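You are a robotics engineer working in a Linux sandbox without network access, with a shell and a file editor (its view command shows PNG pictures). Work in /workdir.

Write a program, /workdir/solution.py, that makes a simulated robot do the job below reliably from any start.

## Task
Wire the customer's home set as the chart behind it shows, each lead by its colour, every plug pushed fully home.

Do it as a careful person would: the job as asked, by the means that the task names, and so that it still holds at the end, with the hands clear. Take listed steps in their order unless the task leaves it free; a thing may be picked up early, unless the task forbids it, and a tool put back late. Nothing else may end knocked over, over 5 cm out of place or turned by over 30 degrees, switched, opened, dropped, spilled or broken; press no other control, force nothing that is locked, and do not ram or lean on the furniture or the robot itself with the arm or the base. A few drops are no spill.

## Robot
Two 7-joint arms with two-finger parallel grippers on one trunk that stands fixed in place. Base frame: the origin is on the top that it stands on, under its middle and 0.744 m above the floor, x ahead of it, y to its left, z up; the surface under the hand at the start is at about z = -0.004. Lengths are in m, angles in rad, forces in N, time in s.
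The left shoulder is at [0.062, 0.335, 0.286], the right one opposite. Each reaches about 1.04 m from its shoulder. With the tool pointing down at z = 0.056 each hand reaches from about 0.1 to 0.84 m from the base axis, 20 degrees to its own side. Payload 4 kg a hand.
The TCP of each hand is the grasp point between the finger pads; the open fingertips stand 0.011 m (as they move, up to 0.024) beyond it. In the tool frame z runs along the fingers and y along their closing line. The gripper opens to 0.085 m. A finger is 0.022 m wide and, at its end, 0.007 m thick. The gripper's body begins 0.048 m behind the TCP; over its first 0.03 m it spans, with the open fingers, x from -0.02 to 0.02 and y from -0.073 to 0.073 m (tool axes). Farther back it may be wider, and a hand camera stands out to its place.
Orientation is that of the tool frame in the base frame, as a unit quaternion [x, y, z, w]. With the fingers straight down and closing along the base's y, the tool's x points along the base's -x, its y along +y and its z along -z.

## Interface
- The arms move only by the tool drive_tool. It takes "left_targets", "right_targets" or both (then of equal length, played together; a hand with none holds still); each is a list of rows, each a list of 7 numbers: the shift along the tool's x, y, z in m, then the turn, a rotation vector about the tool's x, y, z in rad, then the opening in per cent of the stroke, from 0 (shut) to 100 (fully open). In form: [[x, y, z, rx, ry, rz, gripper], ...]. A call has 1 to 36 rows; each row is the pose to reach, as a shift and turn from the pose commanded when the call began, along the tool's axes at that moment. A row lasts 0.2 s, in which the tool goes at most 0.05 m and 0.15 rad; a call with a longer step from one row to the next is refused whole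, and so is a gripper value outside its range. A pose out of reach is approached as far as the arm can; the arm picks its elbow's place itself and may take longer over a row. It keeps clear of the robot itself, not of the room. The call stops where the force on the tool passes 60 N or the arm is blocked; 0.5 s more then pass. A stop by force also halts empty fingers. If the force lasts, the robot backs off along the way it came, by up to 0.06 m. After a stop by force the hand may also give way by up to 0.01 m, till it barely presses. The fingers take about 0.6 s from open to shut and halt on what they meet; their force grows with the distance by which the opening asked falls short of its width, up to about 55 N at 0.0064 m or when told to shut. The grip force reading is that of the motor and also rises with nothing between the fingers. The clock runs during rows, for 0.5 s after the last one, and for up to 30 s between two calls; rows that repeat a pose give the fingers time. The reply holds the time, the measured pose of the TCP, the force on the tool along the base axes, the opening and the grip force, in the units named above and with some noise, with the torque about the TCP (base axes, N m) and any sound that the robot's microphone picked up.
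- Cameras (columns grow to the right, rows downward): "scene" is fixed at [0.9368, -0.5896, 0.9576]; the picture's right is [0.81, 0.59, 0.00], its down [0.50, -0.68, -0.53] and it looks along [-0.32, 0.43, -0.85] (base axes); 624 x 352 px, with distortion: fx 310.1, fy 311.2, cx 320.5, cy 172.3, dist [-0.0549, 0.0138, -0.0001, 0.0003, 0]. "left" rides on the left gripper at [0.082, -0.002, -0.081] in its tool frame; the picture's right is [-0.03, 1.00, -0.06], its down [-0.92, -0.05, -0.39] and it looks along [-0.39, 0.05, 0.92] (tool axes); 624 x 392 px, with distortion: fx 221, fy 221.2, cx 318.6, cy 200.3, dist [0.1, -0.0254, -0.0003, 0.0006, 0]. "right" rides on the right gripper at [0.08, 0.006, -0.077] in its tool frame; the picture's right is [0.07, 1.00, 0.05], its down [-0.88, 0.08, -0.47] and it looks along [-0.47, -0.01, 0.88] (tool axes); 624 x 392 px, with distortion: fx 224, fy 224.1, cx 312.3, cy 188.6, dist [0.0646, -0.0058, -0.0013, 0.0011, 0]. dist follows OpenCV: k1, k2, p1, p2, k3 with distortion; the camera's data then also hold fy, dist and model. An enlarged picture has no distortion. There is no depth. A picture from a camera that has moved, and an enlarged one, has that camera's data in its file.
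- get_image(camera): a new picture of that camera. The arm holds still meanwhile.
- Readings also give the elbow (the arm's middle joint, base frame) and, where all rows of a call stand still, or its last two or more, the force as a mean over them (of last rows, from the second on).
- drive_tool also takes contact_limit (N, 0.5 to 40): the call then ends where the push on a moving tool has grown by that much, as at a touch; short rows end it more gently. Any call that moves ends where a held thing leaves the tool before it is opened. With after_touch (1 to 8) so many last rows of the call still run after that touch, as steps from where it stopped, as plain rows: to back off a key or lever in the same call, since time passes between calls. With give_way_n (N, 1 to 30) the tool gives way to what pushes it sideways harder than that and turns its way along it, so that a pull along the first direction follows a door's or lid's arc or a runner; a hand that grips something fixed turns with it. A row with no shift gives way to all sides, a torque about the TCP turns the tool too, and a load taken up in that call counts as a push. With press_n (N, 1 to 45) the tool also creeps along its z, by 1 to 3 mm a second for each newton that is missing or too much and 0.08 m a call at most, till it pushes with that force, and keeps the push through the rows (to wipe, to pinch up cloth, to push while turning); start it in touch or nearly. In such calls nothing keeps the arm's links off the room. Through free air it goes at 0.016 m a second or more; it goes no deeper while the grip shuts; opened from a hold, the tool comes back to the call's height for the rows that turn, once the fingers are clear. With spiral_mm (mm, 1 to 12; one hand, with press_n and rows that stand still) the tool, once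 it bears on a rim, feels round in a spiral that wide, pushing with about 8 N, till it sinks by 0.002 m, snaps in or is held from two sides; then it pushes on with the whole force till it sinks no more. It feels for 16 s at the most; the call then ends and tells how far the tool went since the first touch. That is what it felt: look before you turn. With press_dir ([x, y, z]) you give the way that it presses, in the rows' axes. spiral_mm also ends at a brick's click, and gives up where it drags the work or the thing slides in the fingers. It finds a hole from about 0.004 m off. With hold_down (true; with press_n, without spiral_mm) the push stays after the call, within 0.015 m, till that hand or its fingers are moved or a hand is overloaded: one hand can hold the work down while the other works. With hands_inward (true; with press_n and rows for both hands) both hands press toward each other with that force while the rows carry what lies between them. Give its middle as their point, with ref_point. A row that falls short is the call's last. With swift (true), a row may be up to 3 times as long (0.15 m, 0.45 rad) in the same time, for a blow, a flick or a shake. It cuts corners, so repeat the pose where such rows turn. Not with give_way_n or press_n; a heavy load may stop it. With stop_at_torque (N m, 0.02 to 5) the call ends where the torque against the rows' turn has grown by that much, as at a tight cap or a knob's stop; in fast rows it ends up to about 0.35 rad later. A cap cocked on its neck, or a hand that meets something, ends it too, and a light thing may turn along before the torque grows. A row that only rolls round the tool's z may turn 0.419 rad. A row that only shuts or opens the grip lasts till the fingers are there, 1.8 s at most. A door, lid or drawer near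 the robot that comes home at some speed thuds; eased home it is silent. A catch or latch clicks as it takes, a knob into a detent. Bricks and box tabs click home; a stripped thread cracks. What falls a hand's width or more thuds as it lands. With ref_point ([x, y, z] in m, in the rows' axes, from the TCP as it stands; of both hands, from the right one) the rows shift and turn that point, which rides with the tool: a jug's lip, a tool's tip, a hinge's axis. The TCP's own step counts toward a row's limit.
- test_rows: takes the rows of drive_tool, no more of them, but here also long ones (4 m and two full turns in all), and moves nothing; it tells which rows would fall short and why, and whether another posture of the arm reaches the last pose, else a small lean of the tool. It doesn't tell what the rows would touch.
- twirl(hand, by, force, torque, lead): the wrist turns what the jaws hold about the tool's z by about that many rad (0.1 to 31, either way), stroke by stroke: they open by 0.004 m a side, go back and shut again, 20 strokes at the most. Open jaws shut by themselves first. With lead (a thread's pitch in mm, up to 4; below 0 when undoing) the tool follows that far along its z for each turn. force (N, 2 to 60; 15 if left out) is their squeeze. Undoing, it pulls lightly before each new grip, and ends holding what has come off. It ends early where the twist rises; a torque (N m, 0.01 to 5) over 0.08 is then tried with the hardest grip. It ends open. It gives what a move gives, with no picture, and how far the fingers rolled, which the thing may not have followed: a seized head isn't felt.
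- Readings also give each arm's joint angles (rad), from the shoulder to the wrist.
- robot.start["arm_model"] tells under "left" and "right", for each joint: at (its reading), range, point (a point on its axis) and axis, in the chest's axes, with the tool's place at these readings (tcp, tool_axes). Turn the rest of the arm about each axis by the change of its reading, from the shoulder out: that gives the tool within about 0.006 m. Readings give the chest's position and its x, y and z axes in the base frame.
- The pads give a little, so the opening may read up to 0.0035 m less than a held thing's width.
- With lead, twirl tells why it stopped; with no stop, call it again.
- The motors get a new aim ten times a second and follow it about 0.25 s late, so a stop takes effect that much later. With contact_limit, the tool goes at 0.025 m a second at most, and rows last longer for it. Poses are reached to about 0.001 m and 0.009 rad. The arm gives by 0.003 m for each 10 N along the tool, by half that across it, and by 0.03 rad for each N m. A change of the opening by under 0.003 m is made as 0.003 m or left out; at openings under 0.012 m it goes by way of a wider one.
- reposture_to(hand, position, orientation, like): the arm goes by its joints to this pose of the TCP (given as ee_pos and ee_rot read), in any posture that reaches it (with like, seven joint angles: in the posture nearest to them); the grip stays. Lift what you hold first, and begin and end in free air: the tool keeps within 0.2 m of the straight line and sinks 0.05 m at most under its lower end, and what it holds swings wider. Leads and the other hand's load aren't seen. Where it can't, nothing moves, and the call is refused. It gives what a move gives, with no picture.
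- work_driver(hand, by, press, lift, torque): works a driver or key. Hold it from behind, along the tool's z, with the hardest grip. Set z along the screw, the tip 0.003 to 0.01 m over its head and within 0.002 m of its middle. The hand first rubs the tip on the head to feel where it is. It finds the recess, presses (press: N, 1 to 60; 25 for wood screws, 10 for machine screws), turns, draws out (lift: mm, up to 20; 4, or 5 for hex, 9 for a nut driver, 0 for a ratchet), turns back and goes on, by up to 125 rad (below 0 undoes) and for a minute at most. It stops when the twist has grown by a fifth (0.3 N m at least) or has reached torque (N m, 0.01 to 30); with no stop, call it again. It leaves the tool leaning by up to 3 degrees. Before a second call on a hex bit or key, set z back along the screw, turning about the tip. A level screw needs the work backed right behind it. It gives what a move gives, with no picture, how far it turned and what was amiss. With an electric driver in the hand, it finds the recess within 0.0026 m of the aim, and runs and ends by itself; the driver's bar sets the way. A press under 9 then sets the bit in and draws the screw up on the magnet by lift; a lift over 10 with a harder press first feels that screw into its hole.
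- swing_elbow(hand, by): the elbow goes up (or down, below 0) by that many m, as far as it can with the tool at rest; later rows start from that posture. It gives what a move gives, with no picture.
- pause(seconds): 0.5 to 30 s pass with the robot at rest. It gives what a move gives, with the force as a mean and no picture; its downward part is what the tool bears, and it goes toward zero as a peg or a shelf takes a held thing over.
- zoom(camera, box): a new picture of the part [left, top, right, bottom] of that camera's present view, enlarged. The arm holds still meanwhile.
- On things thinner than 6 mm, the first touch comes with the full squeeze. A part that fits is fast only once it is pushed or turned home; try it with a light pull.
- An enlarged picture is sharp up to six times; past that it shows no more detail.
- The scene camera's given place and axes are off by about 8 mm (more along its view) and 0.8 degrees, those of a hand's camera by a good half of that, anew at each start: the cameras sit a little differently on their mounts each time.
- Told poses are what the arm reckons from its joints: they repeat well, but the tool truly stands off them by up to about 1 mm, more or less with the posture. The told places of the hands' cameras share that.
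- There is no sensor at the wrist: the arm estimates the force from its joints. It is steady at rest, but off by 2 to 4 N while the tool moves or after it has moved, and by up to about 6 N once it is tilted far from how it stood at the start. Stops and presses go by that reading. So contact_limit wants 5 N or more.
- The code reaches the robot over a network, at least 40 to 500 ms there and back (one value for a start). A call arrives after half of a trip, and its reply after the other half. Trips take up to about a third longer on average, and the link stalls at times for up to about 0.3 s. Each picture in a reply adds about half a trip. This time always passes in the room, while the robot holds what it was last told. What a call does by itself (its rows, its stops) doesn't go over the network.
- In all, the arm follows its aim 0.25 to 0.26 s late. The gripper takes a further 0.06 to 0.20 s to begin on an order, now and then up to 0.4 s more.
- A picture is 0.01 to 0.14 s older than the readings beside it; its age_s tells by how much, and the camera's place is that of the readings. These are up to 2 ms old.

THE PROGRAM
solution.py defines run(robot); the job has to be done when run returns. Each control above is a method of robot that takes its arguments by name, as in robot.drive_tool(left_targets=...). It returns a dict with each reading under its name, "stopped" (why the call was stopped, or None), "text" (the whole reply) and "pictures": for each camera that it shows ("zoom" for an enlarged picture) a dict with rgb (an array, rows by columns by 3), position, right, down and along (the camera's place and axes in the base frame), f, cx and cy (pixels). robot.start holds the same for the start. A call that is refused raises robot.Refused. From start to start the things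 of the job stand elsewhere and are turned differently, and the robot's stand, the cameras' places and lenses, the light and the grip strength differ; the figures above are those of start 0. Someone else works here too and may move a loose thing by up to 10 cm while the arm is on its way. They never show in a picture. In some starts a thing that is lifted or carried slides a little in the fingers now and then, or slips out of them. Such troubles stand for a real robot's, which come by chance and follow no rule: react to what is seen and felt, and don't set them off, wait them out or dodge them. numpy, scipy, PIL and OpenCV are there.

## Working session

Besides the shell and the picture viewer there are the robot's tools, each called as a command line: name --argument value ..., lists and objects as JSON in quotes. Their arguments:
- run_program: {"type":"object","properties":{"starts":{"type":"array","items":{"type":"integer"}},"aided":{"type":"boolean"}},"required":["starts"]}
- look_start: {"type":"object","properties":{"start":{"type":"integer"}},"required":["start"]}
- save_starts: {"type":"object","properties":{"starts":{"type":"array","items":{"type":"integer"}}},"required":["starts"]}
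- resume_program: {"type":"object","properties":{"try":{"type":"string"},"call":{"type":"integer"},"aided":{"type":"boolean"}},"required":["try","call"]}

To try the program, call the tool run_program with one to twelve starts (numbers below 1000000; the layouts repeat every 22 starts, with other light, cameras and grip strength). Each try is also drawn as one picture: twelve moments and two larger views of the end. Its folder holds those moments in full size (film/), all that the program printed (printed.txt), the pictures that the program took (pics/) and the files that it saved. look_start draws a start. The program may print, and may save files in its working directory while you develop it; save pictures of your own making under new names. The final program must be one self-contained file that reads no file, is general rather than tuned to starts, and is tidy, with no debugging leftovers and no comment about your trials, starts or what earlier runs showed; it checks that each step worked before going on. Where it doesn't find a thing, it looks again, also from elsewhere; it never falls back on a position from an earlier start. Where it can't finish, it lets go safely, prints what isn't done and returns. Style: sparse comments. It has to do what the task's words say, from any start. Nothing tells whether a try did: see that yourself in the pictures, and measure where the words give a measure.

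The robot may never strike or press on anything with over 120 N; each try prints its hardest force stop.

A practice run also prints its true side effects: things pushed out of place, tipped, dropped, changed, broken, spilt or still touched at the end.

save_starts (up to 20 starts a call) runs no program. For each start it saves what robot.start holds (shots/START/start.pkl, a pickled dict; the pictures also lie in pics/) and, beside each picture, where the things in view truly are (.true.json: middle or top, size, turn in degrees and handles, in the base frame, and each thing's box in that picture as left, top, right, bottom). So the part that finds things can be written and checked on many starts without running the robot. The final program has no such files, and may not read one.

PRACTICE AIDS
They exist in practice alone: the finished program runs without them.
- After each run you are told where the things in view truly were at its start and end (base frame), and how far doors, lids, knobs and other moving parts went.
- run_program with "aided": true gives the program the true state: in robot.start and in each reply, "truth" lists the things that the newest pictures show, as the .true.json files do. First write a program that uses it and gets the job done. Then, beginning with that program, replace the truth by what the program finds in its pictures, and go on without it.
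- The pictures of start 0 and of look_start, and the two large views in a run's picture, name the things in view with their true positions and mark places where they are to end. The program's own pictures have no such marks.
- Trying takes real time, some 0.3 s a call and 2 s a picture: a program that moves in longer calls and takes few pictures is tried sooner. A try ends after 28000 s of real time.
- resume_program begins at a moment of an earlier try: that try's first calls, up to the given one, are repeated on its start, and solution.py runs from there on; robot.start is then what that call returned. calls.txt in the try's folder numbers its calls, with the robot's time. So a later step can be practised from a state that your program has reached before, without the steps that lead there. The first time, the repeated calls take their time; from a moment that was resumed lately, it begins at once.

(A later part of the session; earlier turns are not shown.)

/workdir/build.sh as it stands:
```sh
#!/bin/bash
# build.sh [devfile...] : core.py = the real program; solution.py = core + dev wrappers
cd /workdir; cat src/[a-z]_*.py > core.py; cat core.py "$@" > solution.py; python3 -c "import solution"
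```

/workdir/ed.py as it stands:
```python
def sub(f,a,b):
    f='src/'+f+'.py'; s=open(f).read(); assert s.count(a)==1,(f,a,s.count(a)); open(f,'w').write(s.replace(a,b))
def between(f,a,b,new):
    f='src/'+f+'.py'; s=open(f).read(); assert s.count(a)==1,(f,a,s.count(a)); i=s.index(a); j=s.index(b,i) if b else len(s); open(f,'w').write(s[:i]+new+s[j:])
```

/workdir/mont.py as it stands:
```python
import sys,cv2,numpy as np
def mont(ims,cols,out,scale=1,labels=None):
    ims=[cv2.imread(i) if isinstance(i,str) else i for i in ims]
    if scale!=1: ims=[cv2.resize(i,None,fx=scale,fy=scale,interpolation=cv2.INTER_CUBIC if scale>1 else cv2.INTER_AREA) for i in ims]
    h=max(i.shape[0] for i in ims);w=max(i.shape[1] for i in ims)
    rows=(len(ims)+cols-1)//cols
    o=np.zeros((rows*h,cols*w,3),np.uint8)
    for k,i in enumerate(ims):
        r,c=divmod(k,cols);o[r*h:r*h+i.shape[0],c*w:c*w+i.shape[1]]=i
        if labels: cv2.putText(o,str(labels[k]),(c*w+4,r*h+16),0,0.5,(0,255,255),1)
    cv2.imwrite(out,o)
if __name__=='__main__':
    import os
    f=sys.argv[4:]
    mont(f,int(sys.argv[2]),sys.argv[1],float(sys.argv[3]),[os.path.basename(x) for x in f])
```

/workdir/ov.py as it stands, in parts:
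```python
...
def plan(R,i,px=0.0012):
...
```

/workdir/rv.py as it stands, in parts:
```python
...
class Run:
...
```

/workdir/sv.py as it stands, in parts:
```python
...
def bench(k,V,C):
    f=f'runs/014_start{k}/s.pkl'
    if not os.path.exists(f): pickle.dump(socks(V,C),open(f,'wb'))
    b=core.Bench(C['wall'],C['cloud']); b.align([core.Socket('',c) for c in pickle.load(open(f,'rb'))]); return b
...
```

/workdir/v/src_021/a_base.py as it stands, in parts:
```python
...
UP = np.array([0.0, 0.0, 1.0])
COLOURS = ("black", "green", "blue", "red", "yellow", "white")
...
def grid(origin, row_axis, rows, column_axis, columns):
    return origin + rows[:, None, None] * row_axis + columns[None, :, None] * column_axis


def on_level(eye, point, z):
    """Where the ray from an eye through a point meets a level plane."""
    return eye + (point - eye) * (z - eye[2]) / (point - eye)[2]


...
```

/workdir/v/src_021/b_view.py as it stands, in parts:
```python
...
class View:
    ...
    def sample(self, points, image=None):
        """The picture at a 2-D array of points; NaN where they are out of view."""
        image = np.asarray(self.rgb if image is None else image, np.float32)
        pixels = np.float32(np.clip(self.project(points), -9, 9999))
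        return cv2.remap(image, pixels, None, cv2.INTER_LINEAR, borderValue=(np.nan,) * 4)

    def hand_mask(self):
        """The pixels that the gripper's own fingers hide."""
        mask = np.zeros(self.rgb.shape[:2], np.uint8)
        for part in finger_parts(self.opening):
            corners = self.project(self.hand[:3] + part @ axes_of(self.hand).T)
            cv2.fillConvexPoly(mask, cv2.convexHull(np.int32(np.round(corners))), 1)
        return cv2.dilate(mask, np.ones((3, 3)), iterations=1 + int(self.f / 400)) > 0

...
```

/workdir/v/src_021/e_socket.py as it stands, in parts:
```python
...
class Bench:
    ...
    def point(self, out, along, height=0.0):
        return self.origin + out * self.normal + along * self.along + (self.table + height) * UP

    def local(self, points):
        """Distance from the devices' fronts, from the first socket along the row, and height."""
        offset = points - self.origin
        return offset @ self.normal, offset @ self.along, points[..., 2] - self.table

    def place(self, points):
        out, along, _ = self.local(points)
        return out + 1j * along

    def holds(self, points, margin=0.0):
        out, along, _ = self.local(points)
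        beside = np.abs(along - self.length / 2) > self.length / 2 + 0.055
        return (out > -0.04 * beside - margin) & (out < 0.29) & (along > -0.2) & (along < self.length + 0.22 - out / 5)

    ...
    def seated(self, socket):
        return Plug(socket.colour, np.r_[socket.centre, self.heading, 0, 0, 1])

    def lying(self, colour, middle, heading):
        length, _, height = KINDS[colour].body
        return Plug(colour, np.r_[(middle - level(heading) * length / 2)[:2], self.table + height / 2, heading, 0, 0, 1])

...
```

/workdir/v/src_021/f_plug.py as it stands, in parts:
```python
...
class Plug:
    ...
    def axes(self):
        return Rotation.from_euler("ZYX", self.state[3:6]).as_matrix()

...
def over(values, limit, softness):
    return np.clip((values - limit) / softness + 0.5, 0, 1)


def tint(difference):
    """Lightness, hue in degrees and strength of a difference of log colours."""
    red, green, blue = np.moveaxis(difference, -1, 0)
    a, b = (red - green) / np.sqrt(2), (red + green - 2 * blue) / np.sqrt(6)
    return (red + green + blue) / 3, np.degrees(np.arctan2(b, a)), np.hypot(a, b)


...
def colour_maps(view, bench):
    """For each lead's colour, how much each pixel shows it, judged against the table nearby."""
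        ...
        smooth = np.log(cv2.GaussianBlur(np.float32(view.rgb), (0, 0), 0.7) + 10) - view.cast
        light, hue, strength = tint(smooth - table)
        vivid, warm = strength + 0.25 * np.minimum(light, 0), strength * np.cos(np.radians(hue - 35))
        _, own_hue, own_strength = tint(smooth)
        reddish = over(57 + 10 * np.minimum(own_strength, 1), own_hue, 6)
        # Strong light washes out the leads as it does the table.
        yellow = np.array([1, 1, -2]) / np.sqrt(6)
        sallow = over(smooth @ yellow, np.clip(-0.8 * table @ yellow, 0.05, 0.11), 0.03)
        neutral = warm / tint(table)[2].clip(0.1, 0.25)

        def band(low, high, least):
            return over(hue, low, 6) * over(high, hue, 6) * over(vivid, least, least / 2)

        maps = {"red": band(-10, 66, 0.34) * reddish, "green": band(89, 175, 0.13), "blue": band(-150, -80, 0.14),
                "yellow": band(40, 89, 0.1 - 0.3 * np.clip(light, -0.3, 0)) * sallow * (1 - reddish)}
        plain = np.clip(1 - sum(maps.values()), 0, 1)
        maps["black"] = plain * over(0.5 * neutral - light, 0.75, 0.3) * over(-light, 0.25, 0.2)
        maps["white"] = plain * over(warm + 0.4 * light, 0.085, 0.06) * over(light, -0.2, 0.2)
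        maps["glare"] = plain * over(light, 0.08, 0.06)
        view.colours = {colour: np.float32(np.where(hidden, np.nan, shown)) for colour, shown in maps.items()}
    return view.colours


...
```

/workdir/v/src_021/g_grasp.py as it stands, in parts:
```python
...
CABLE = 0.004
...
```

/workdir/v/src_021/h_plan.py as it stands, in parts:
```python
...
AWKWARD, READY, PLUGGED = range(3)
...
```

View /workdir/v/b.png

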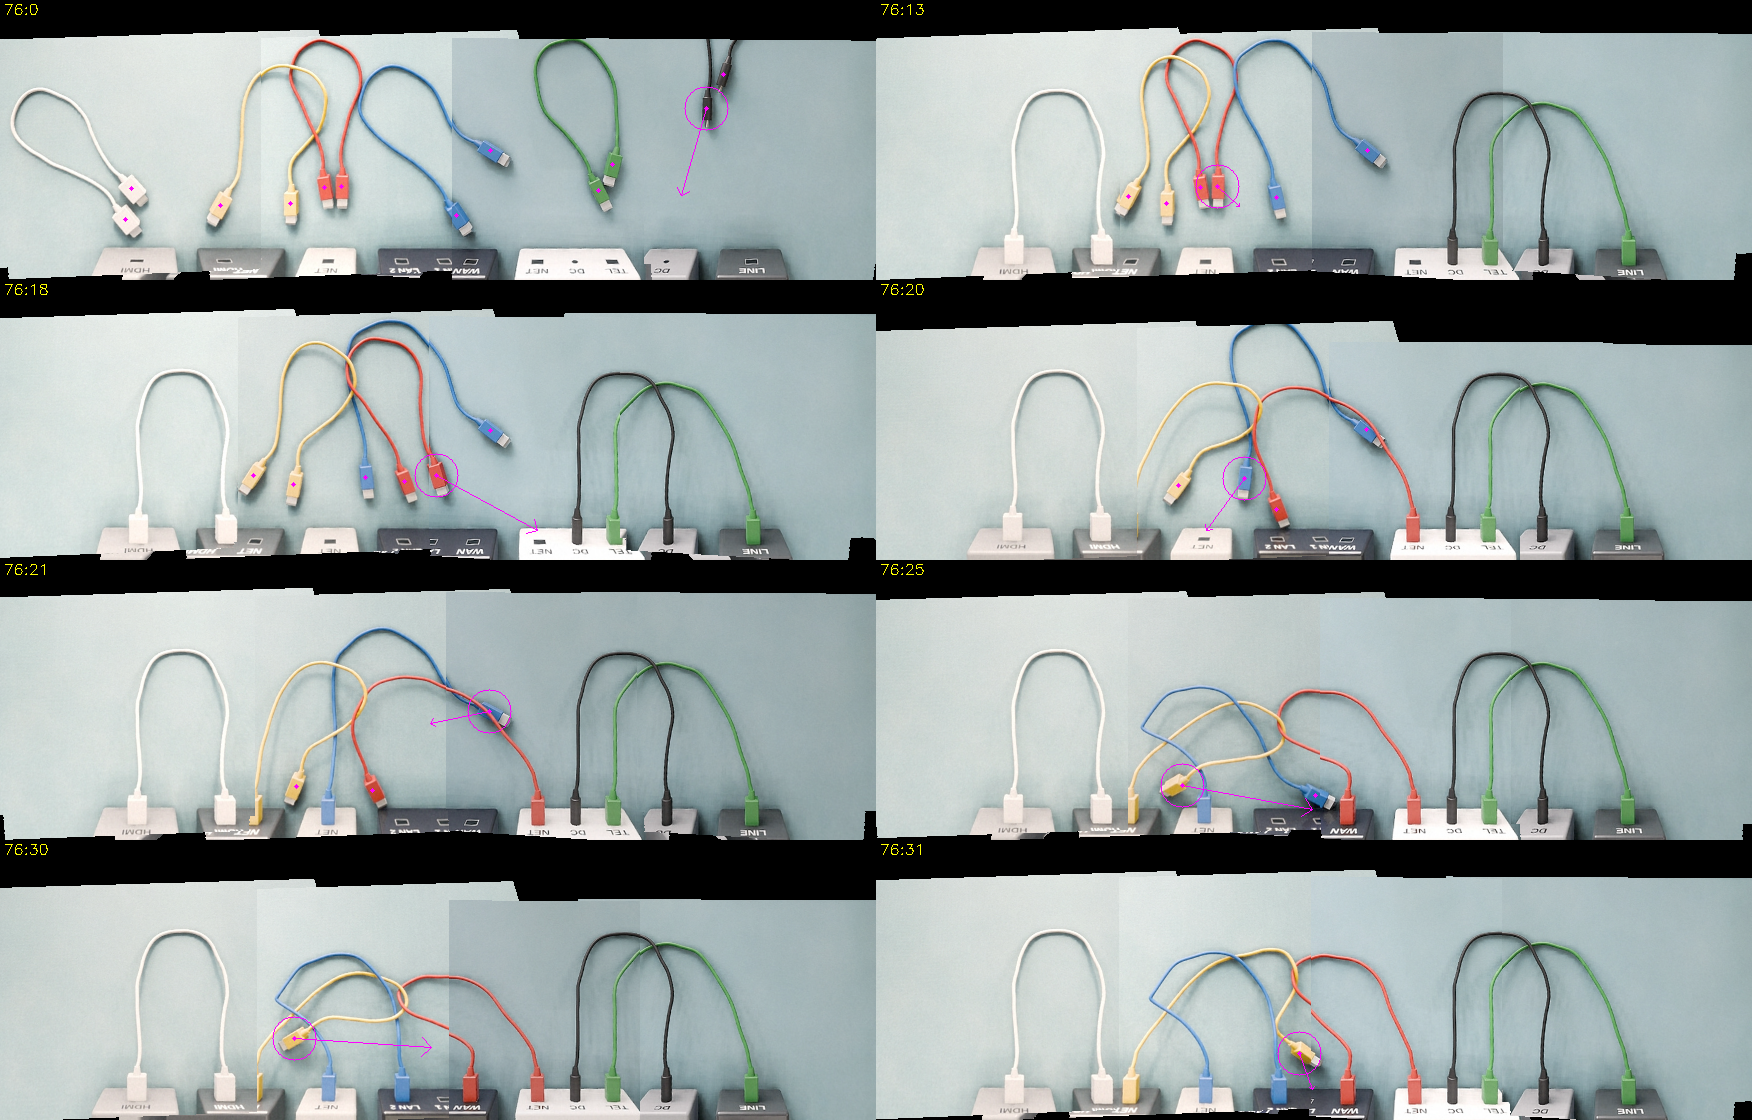

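View /workdir/v/a.png

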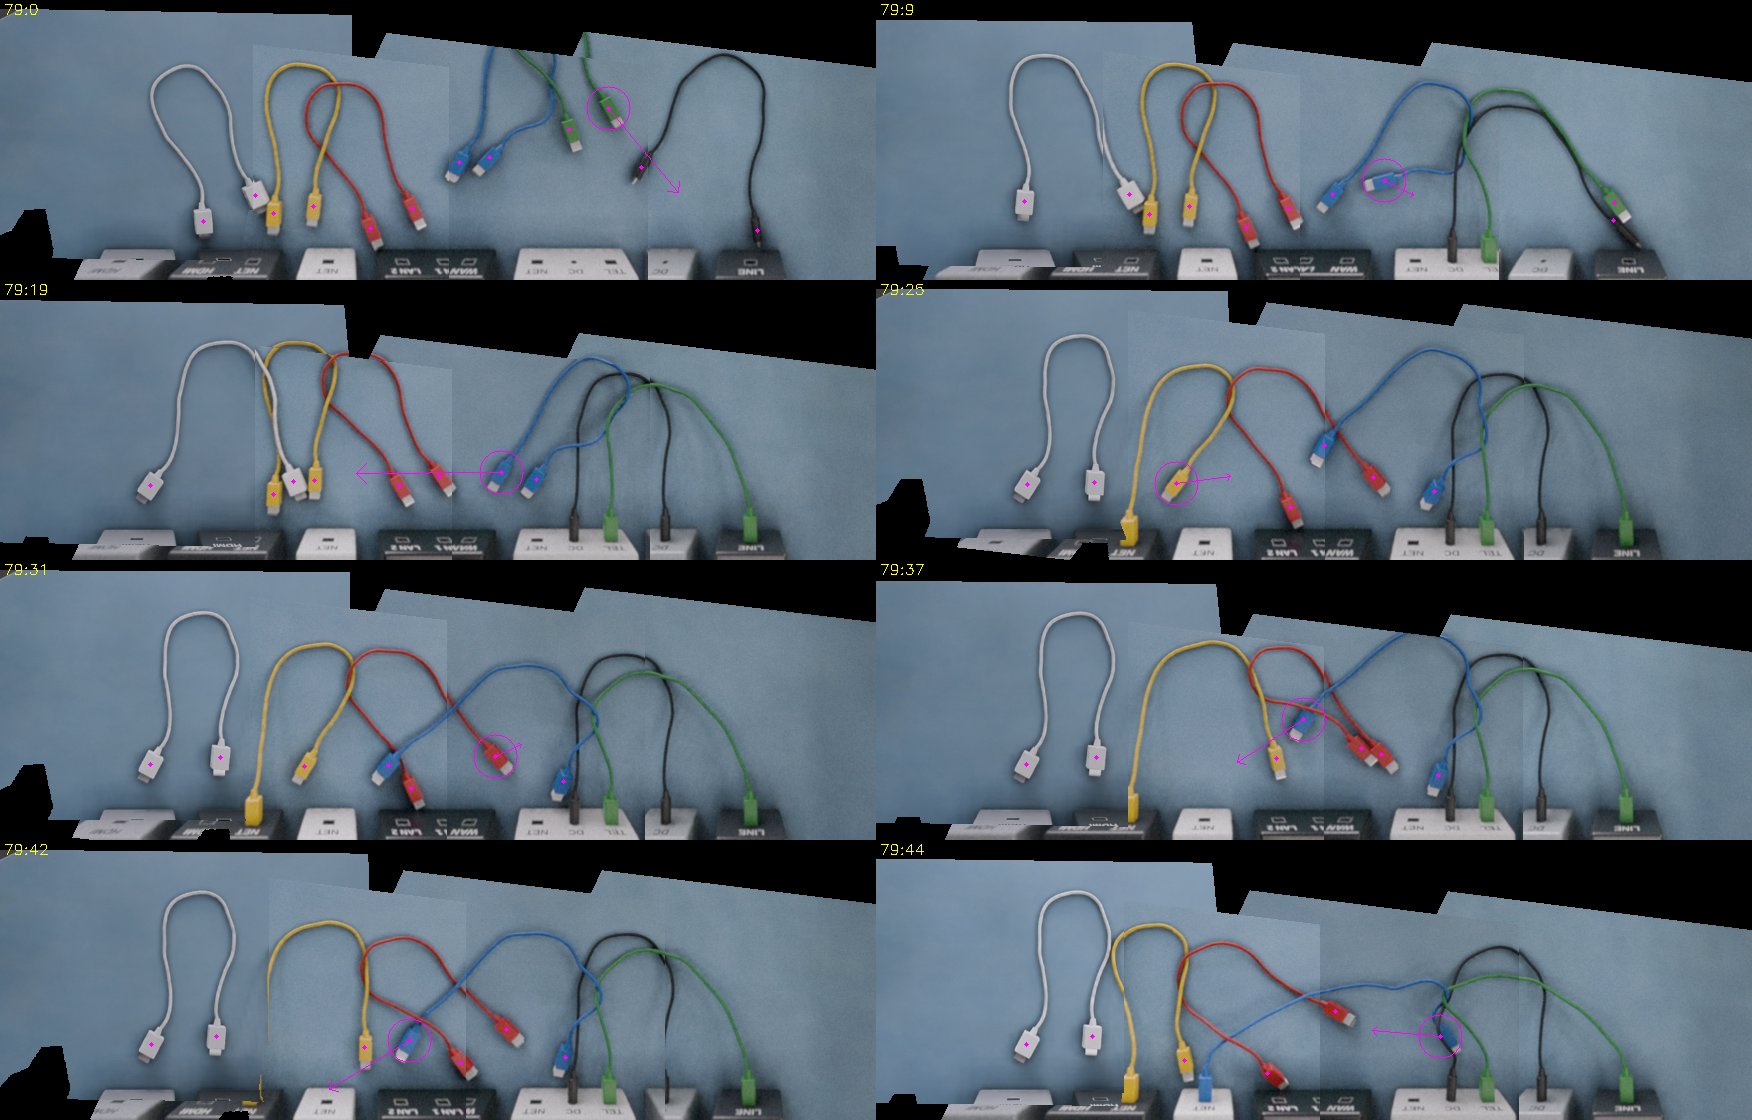

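```bash
cd /workdir
cat > t48.py <<'E'
# tracer prototype
from rv import *
import glob,time
STRIDE=0.005
def flat(p): return p[...,0]+1j*p[...,1]
def follow_lead(view,bench,plug,mate=None,length=0.35):
    z=bench.table+CABLE/2
    maps=colour_maps(view,bench)
    own=cv2.GaussianBlur(maps[plug.colour],(0,0),1.3)
    likely=np.maximum(own,0.6*np.max([maps[c] for c in COLOURS if c!=plug.colour],0))
    def end(p):
        a,b=(flat(on_level(view.eye,q,z)) for q in (p.middle,p.tail)); return b,(b-a)/abs(b-a)
    start,way=end(plug)
    paths,costs,best=np.array([[start-STRIDE*way,start]]),np.zeros(1),(np.inf,None)
    bends=np.linspace(-0.6,0.6,13)
    for k in range(1,round(1.2*length/STRIDE)):
        ways=np.outer(paths[:,-1]-paths[:,-2],np.exp(1j*bends)); ends=paths[:,-1:]+ways
        seen=np.nan_to_num(view.sample(np.dstack([ends.real,ends.imag,0*ends.real+z]),likely),nan=0.5)
        total=(costs[:,None]+0.8-seen+2*bends**2).ravel(); ends,ways=ends.ravel(),ways.ravel()
        order=np.argsort(total)
        cells=np.round(ends/0.003)+np.pi*np.round(np.angle(ways)/0.25)
        kept=order[np.sort(np.unique(cells[order],return_index=True)[1])[:1500]]
        paths,costs=np.c_[paths[kept//len(bends)],ends[kept]],total[kept]
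        final=costs+((k*STRIDE-length)/0.02)**2
        if mate: 
            g,w=end(mate); final=final+300*np.abs(paths[:,-1]-g)+2*np.abs(ways[kept]/STRIDE+w)
        if final.min()<best[0]: best=final.min(),paths[final.argmin(),1:]
    return np.c_[best[1].real,best[1].imag,np.full(len(best[1]),z)],best[0]
def plugs_of(R,i):
    a=R.att[i]; b=R.bench; S=a['survey']; P={n:p for n,p in zip(S['numbers'],S['plugs'])}
    for n,f in enumerate(S['filled']):
        if f: P[n]=b.seated(b.sockets[n])
    return P
if __name__=='__main__':
  import ov
  ims=[]
  for x in sys.argv[1:]:
    n,k,ii=x.split(':'); R=Run(n+'_start'+k); b=R.bench
    for i in map(int,ii.split(',')):
        P=plugs_of(R,i); im=ov.plan(R,i); t=time.time(); o=''
        for c in COLOURS:
            e=[P[n] for n in sorted(P) if P[n].colour==c]
            if not e: continue
            m=np.mean([p.place([0.1,0,0]) for p in e],0); v=min(R.att[i]['over'],key=lambda v:abs((v.eye-m)@b.along))
            path,cost=follow_lead(v,b,*e); o+=' %s %d/%.0f'%(c[:3],5*(len(path)-1),cost)
            out,al,_=b.local(path); cv2.polylines(im,[np.int32(np.c_[(0.9-al),(0.3-out)]/0.0012*16)],0,(255,0,255),1,cv2.LINE_AA,4)
        print(k,i,o,'%.1fs'%(time.time()-t)); ims.append(im)
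  mont(ims,2,'v/a.png')
E
python3 t48.py 021:76:0,18,25,31 021:79:0,25,37,44
```

```text
76 0  bla 300/60 gre 370/-7 blu 370/-9 red 370/-5 yel 370/-8 whi 375/3 2.0s
76 18  bla 395/-3 gre 395/-3 blu 370/-5 red 375/-6 yel 375/-8 whi 295/111 1.7s
76 25  bla 395/-2 gre 390/-4 blu 385/-2 red 380/-3 yel 375/-2 whi 400/5 1.7s
76 31  bla 395/-2 gre 390/-3 blu 395/-3 red 390/-3 yel 380/-4 whi 400/6 1.8s
79 0  bla 380/-3 gre 260/102 blu 355/-0 red 375/-7 yel 370/-9 whi 375/-9 1.9s
79 25  bla 395/5 gre 395/-1 blu 375/-8 red 375/-6 yel 385/-8 whi 375/-9 1.9s
79 37  bla 390/2 gre 385/-2 blu 370/-4 red 375/-6 yel 380/-8 whi 375/-9 1.9s
79 44  bla 365/3 gre 390/-2 blu 340/-2 red 360/-4 yel 375/-8 whi 375/-9 1.9s
```

View /workdir/v/a.png

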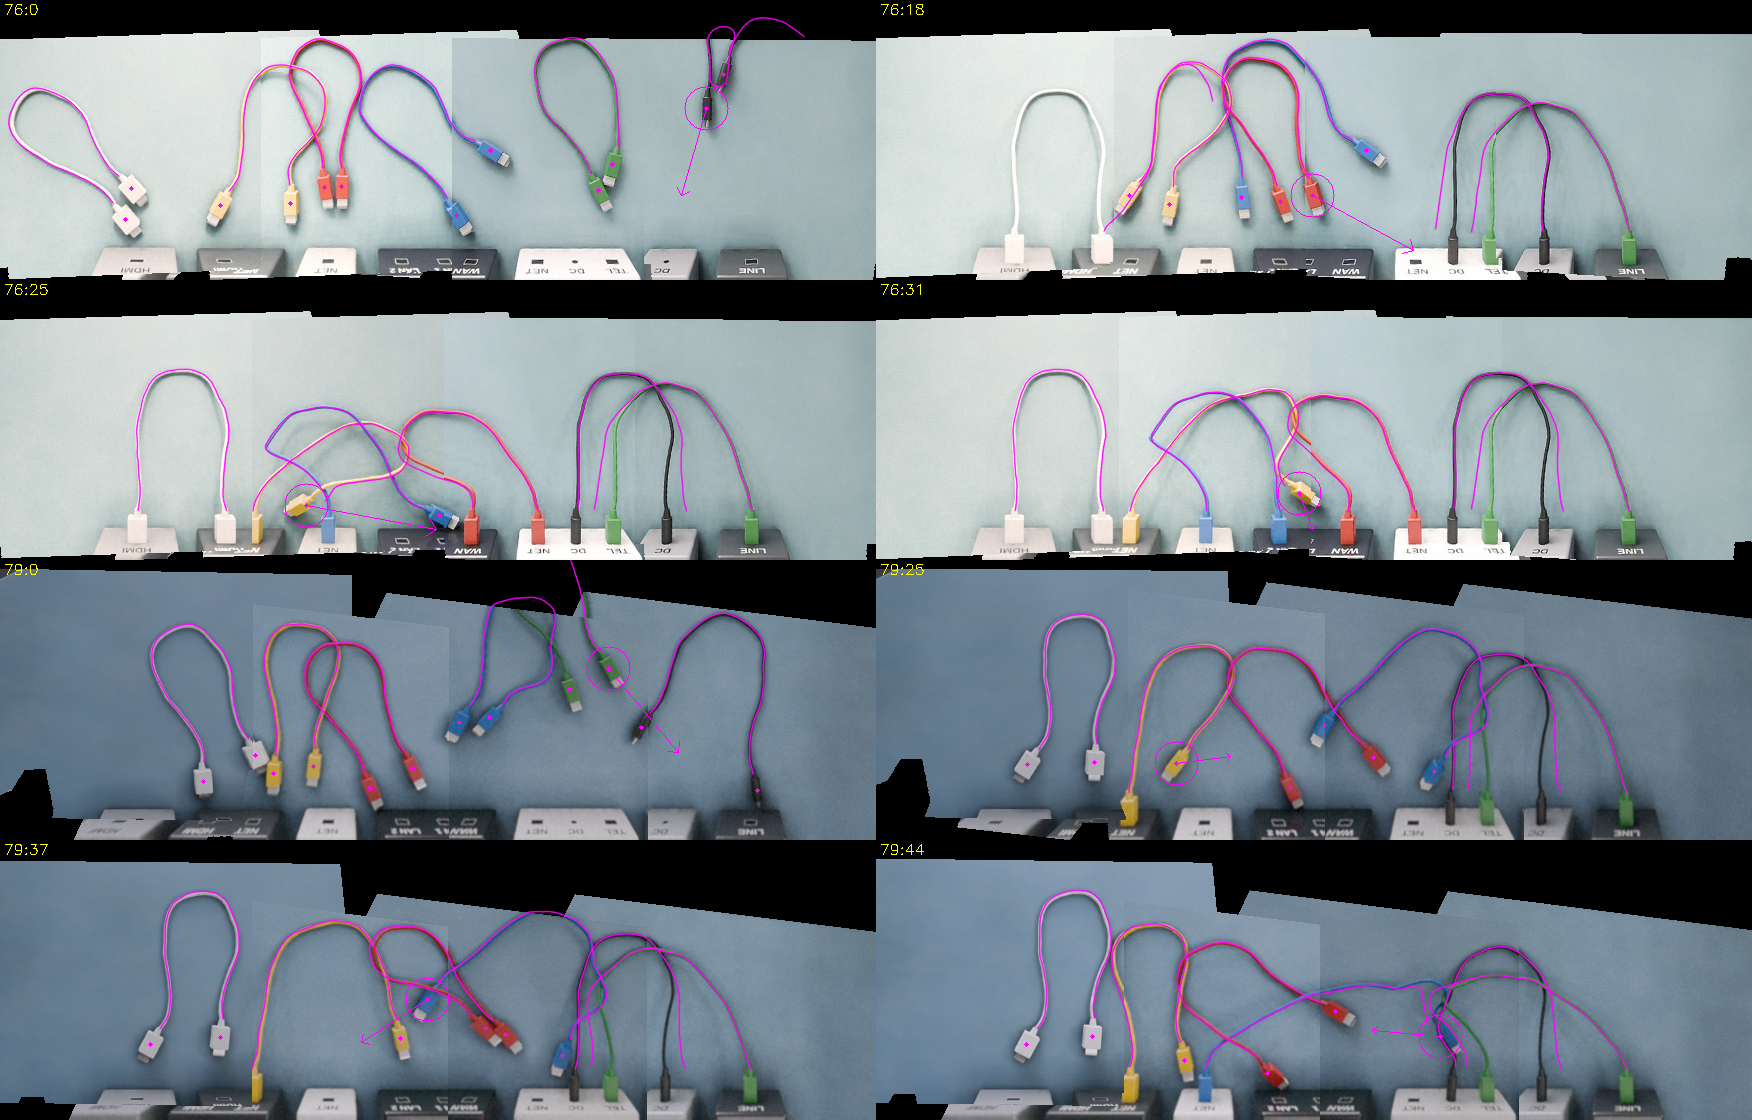

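```bash
cd /workdir && cat > t49.py <<'E'
from rv import *
ims=[]
for x in sys.argv[1:]:
    n,k,ii=x.split(':'); R=Run(n+'_start'+k); b=R.bench
    for i in map(int,ii.split(',')):
        v=max(R.att[i]['over'],key=lambda v:v.eye[1]); m=colour_maps(v,b)
        g=v.rgb.astype(np.float32); med=cv2.medianBlur(v.rgb,61).astype(np.float32)
        e=np.uint8(np.clip(128+6*(cv2.GaussianBlur(g,(0,0),.7)-med),0,255))
        print(k,i,np.median(v.rgb[50:300,200:400].reshape(-1,3),0),v.cast, np.std((g-cv2.GaussianBlur(g,(0,0),3))[20:60,100:160],axis=(0,1)))
        ims+=[v.rgb[...,::-1].copy(),e[...,::-1].copy(),np.uint8(255*np.nan_to_num(m['white']))[...,None].repeat(3,2)]
mont(ims,3,'v/a.png',0.95)
E
python3 t49.py 021:68:0,15 021:76:18
```

```text
68 0 [223. 248. 239.] [-0.054  0.    -0.092] [1.455 1.41  1.566]
68 15 [212. 235. 227.] [-0.054  0.    -0.092] [1.6   1.549 1.599]
76 18 [216. 225. 221.] [ 0.026  0.    -0.049] [2.467 2.355 2.398]
```

View /workdir/v/a.png

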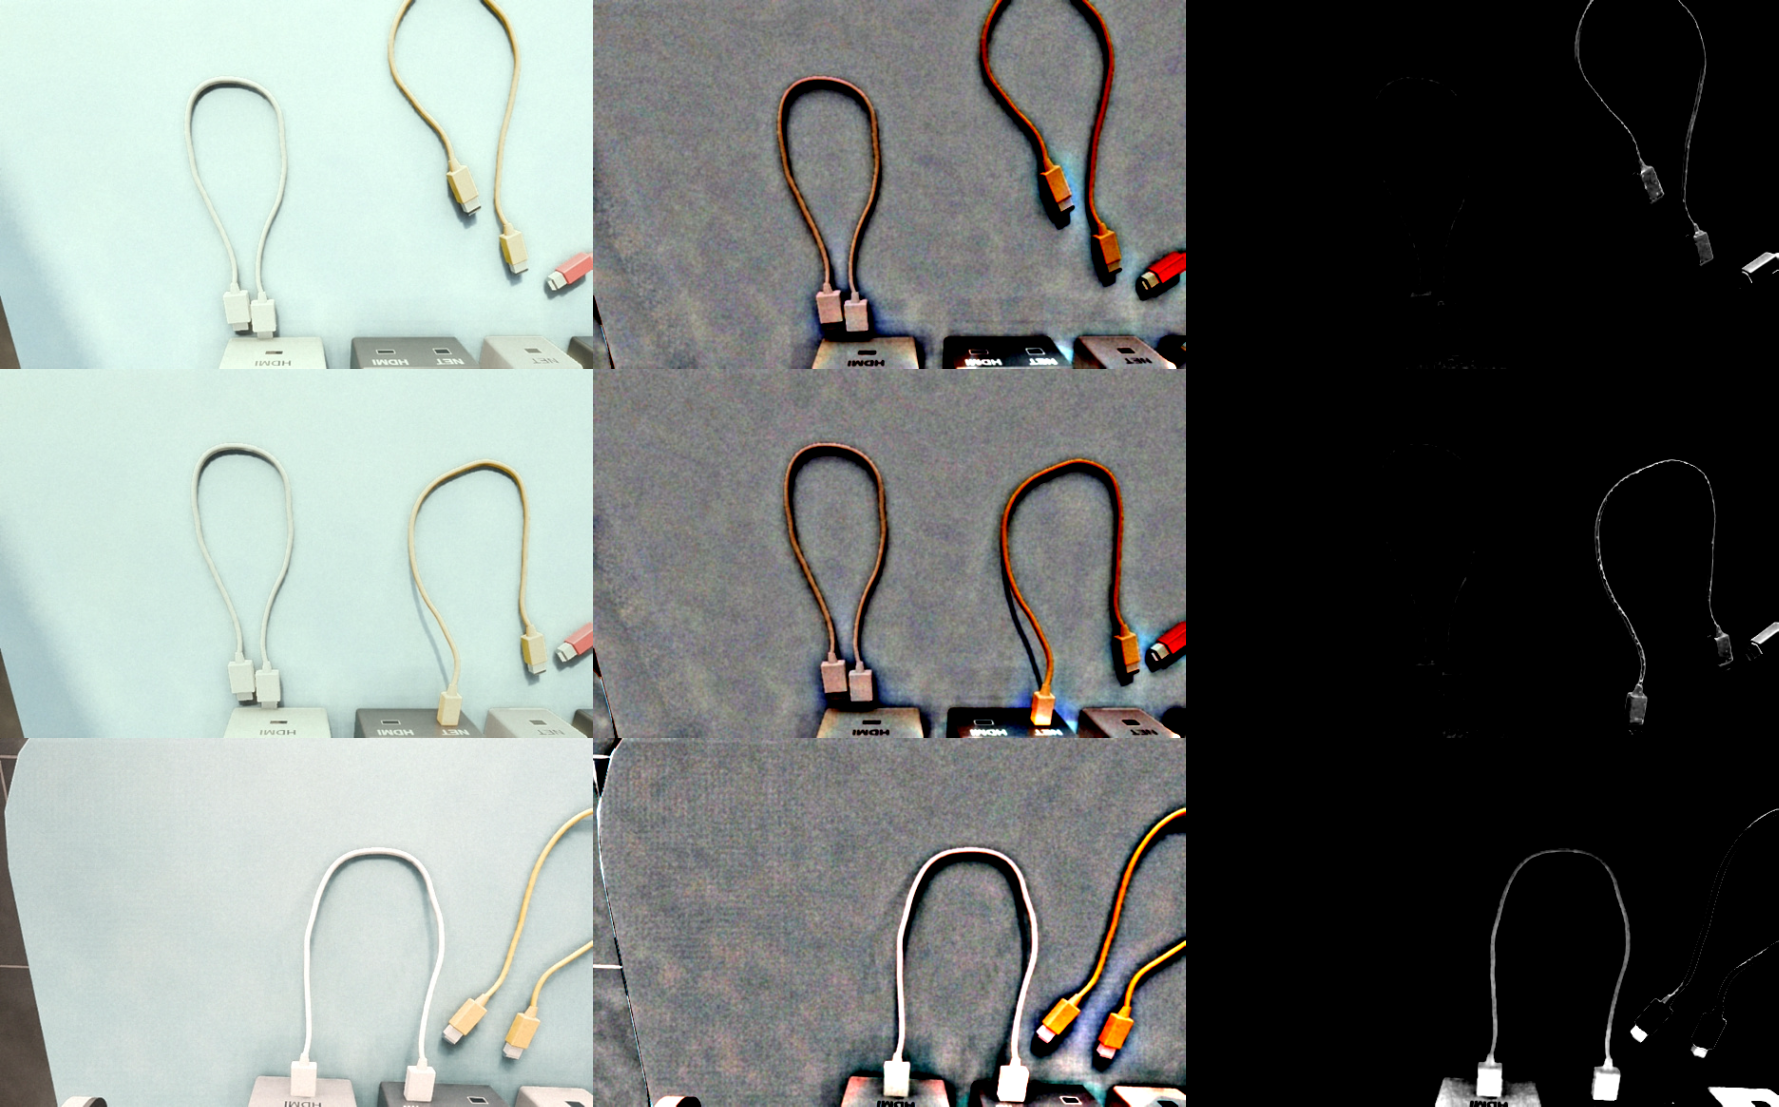

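```bash
cd /workdir && cat > t50.py <<'E'
from rv import *
import glob,pickle
def raw(view,bench):
    height, width = view.rgb.shape[:2]
    ground, hidden = view.ground(bench.table), view.hand_mask()
    depth = (ground - view.eye) @ view.axes[:, 2]
    bare = bench.holds(ground) & ~hidden
    table = np.where(bare[..., None], view.rgb, np.median(view.rgb[bare], 0)).astype(np.uint8)
    shrink = min(31 * np.median(depth) / (0.08 * view.f), 1.0)
    table = cv2.resize(table, None, fx=shrink, fy=shrink, interpolation=cv2.INTER_NEAREST)
    table = cv2.medianBlur(cv2.copyMakeBorder(table, *[15] * 4, cv2.BORDER_REFLECT), 31)
    table = np.log(cv2.resize(np.float32(table[15:-15, 15:-15]), (width, height)) + 10) - view.cast
    smooth = np.log(cv2.GaussianBlur(np.float32(view.rgb), (0, 0), 0.7) + 10) - view.cast
    light, hue, strength = tint(smooth - table)
    return light,strength*np.cos(np.radians(hue-35)),tint(table),bare
# cache of first surveys
C={}
for n in sorted(sum((glob.glob('runs/%s_start*'%k) for k in ('019','020','021')),[]),key=lambda x:int(x.split('start')[1])):
    R=Run(n[5:]); b=R.bench
    if not R.att: continue
    W=[p for p in R.att[0]['survey']['plugs'] if p.colour=='white' and p.score] or [b.lying('white',b.point(0.031,0.766),b.heading)]
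    p=W[-1]; v=min(R.att[0]['over'],key=lambda v:abs((v.eye-p.middle)@b.along)); light,warm,T,bare=raw(v,b)
    G=p.place(grid(0.005*UP,np.eye(3)[0],np.linspace(.006,.02,6),np.eye(3)[1],np.linspace(-.005,.005,5)))
    f=lambda im:np.nanmedian(v.sample(G,im)); w=(warm+.4*light)[bare]
    print(n[5:],'plug light %.3f warm %.3f v %.3f | table L %d hue %d str %.3f | noise %.3f ratio %.2f'%(f(light),f(warm),f(warm+.4*light),np.exp(f(T[0]))-10,f(T[1]),f(T[2]),1.48*np.median(np.abs(w)),f(warm+.4*light)/f(T[2])))
E
python3 t50.py
```

```text
019_start22 plug light 0.319 warm 0.177 v 0.307 | table L 139 hue -145 str 0.179 | noise 0.013 ratio 1.72
019_start23 plug light 0.472 warm 0.237 v 0.426 | table L 118 hue -134 str 0.232 | noise 0.023 ratio 1.83
019_start24 plug light 0.132 warm 0.173 v 0.227 | table L 186 hue -116 str 0.201 | noise 0.013 ratio 1.13
019_start25 plug light 0.227 warm 0.131 v 0.221 | table L 162 hue -124 str 0.144 | noise 0.014 ratio 1.54
019_start28 plug light 0.527 warm 0.197 v 0.408 | table L 93 hue -118 str 0.222 | noise 0.019 ratio 1.83
019_start29 plug light 0.500 warm 0.217 v 0.419 | table L 113 hue -147 str 0.210 | noise 0.013 ratio 1.99
019_start31 plug light 0.240 warm 0.163 v 0.259 | table L 162 hue -127 str 0.178 | noise 0.014 ratio 1.46
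019_start32 plug light 0.308 warm 0.117 v 0.241 | table L 145 hue -121 str 0.135 | noise 0.011 ratio 1.79
019_start37 plug light 0.358 warm 0.114 v 0.257 | table L 148 hue -128 str 0.125 | noise 0.017 ratio 2.06
019_start42 plug light 0.314 warm 0.169 v 0.295 | table L 168 hue -128 str 0.179 | noise 0.015 ratio 1.65
019_start43 plug light 0.501 warm 0.224 v 0.426 | table L 124 hue -144 str 0.229 | noise 0.014 ratio 1.86
020_start44 plug light 0.258 warm 0.066 v 0.169 | table L 174 hue -145 str 0.072 | noise 0.012 ratio 2.35
020_start48 plug light 0.136 warm 0.174 v 0.230 | table L 185 hue -126 str 0.200 | noise 0.017 ratio 1.15
020_start50 plug light 0.176 warm 0.137 v 0.207 | table L 180 hue -133 str 0.153 | noise 0.014 ratio 1.36
020_start51 plug light 0.576 warm 0.217 v 0.450 | table L 107 hue -120 str 0.260 | noise 0.022 ratio 1.73
020_start53 plug light 0.309 warm 0.058 v 0.181 | table L 165 hue -116 str 0.138 | noise 0.010 ratio 1.31
020_start54 plug light 0.451 warm 0.169 v 0.350 | table L 140 hue -142 str 0.178 | noise 0.016 ratio 1.96
020_start55 plug light 0.143 warm 0.147 v 0.204 | table L 172 hue -120 str 0.169 | noise 0.011 ratio 1.20
020_start56 plug light 0.318 warm 0.160 v 0.288 | table L 144 hue -132 str 0.175 | noise 0.016 ratio 1.65
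020_start59 plug light 0.346 warm 0.089 v 0.228 | table L 153 hue -139 str 0.088 | noise 0.015 ratio 2.60
020_start64 plug light 0.156 warm 0.065 v 0.128 | table L 200 hue -143 str 0.077 | noise 0.007 ratio 1.67
020_start65 plug light 0.295 warm 0.144 v 0.262 | table L 153 hue -132 str 0.159 | noise 0.013 ratio 1.64
021_start66 plug light 0.248 warm 0.092 v 0.191 | table L 149 hue -148 str 0.103 | noise 0.009 ratio 1.85
021_start67 plug light 0.150 warm 0.069 v 0.129 | table L 211 hue -130 str 0.086 | noise 0.011 ratio 1.49
021_start68 plug light -0.008 warm 0.045 v 0.042 | table L 245 hue -114 str 0.063 | noise 0.006 ratio 0.66
021_start69 plug light 0.319 warm 0.173 v 0.301 | table L 163 hue -123 str 0.194 | noise 0.015 ratio 1.55
021_start71 plug light 0.395 warm 0.193 v 0.351 | table L 120 hue -142 str 0.190 | noise 0.022 ratio 1.85
021_start74 plug light 0.618 warm 0.181 v 0.428 | table L 82 hue -116 str 0.202 | noise 0.020 ratio 2.12
021_start76 plug light 0.143 warm 0.100 v 0.157 | table L 206 hue -134 str 0.080 | noise 0.011 ratio 1.97
021_start79 plug light 0.424 warm 0.240 v 0.410 | table L 93 hue -127 str 0.251 | noise 0.022 ratio 1.63
021_start80 plug light 0.312 warm 0.125 v 0.250 | table L 163 hue -137 str 0.133 | noise 0.009 ratio 1.88
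021_start86 plug light 0.428 warm 0.209 v 0.380 | table L 128 hue -124 str 0.231 | noise 0.017 ratio 1.65
```

```bash
cd /workdir && python3 - <<'E'
from ed import *
sub('f_plug','''        neutral = warm / tint(table)[2].clip(0.1, 0.25)
''','''        neutral = warm / tint(table)[2].clip(0.1, 0.25)
        faint = np.interp(np.exp(table.mean(2)), (200, 248), (0.085, 0.018))
''')
sub('f_plug','over(warm + 0.4 * light, 0.085, 0.06)','over(warm + 4.7 * faint * light, faint, 0.7 * faint)')
E
./build.sh devlog.py; python3 t49.py 021:68:0,15 021:76:18
```

```text
68 0 [223. 248. 239.] [-0.054  0.    -0.092] [1.455 1.41  1.566]
68 15 [212. 235. 227.] [-0.054  0.    -0.092] [1.6   1.549 1.599]
76 18 [216. 225. 221.] [ 0.026  0.    -0.049] [2.467 2.355 2.398]
```

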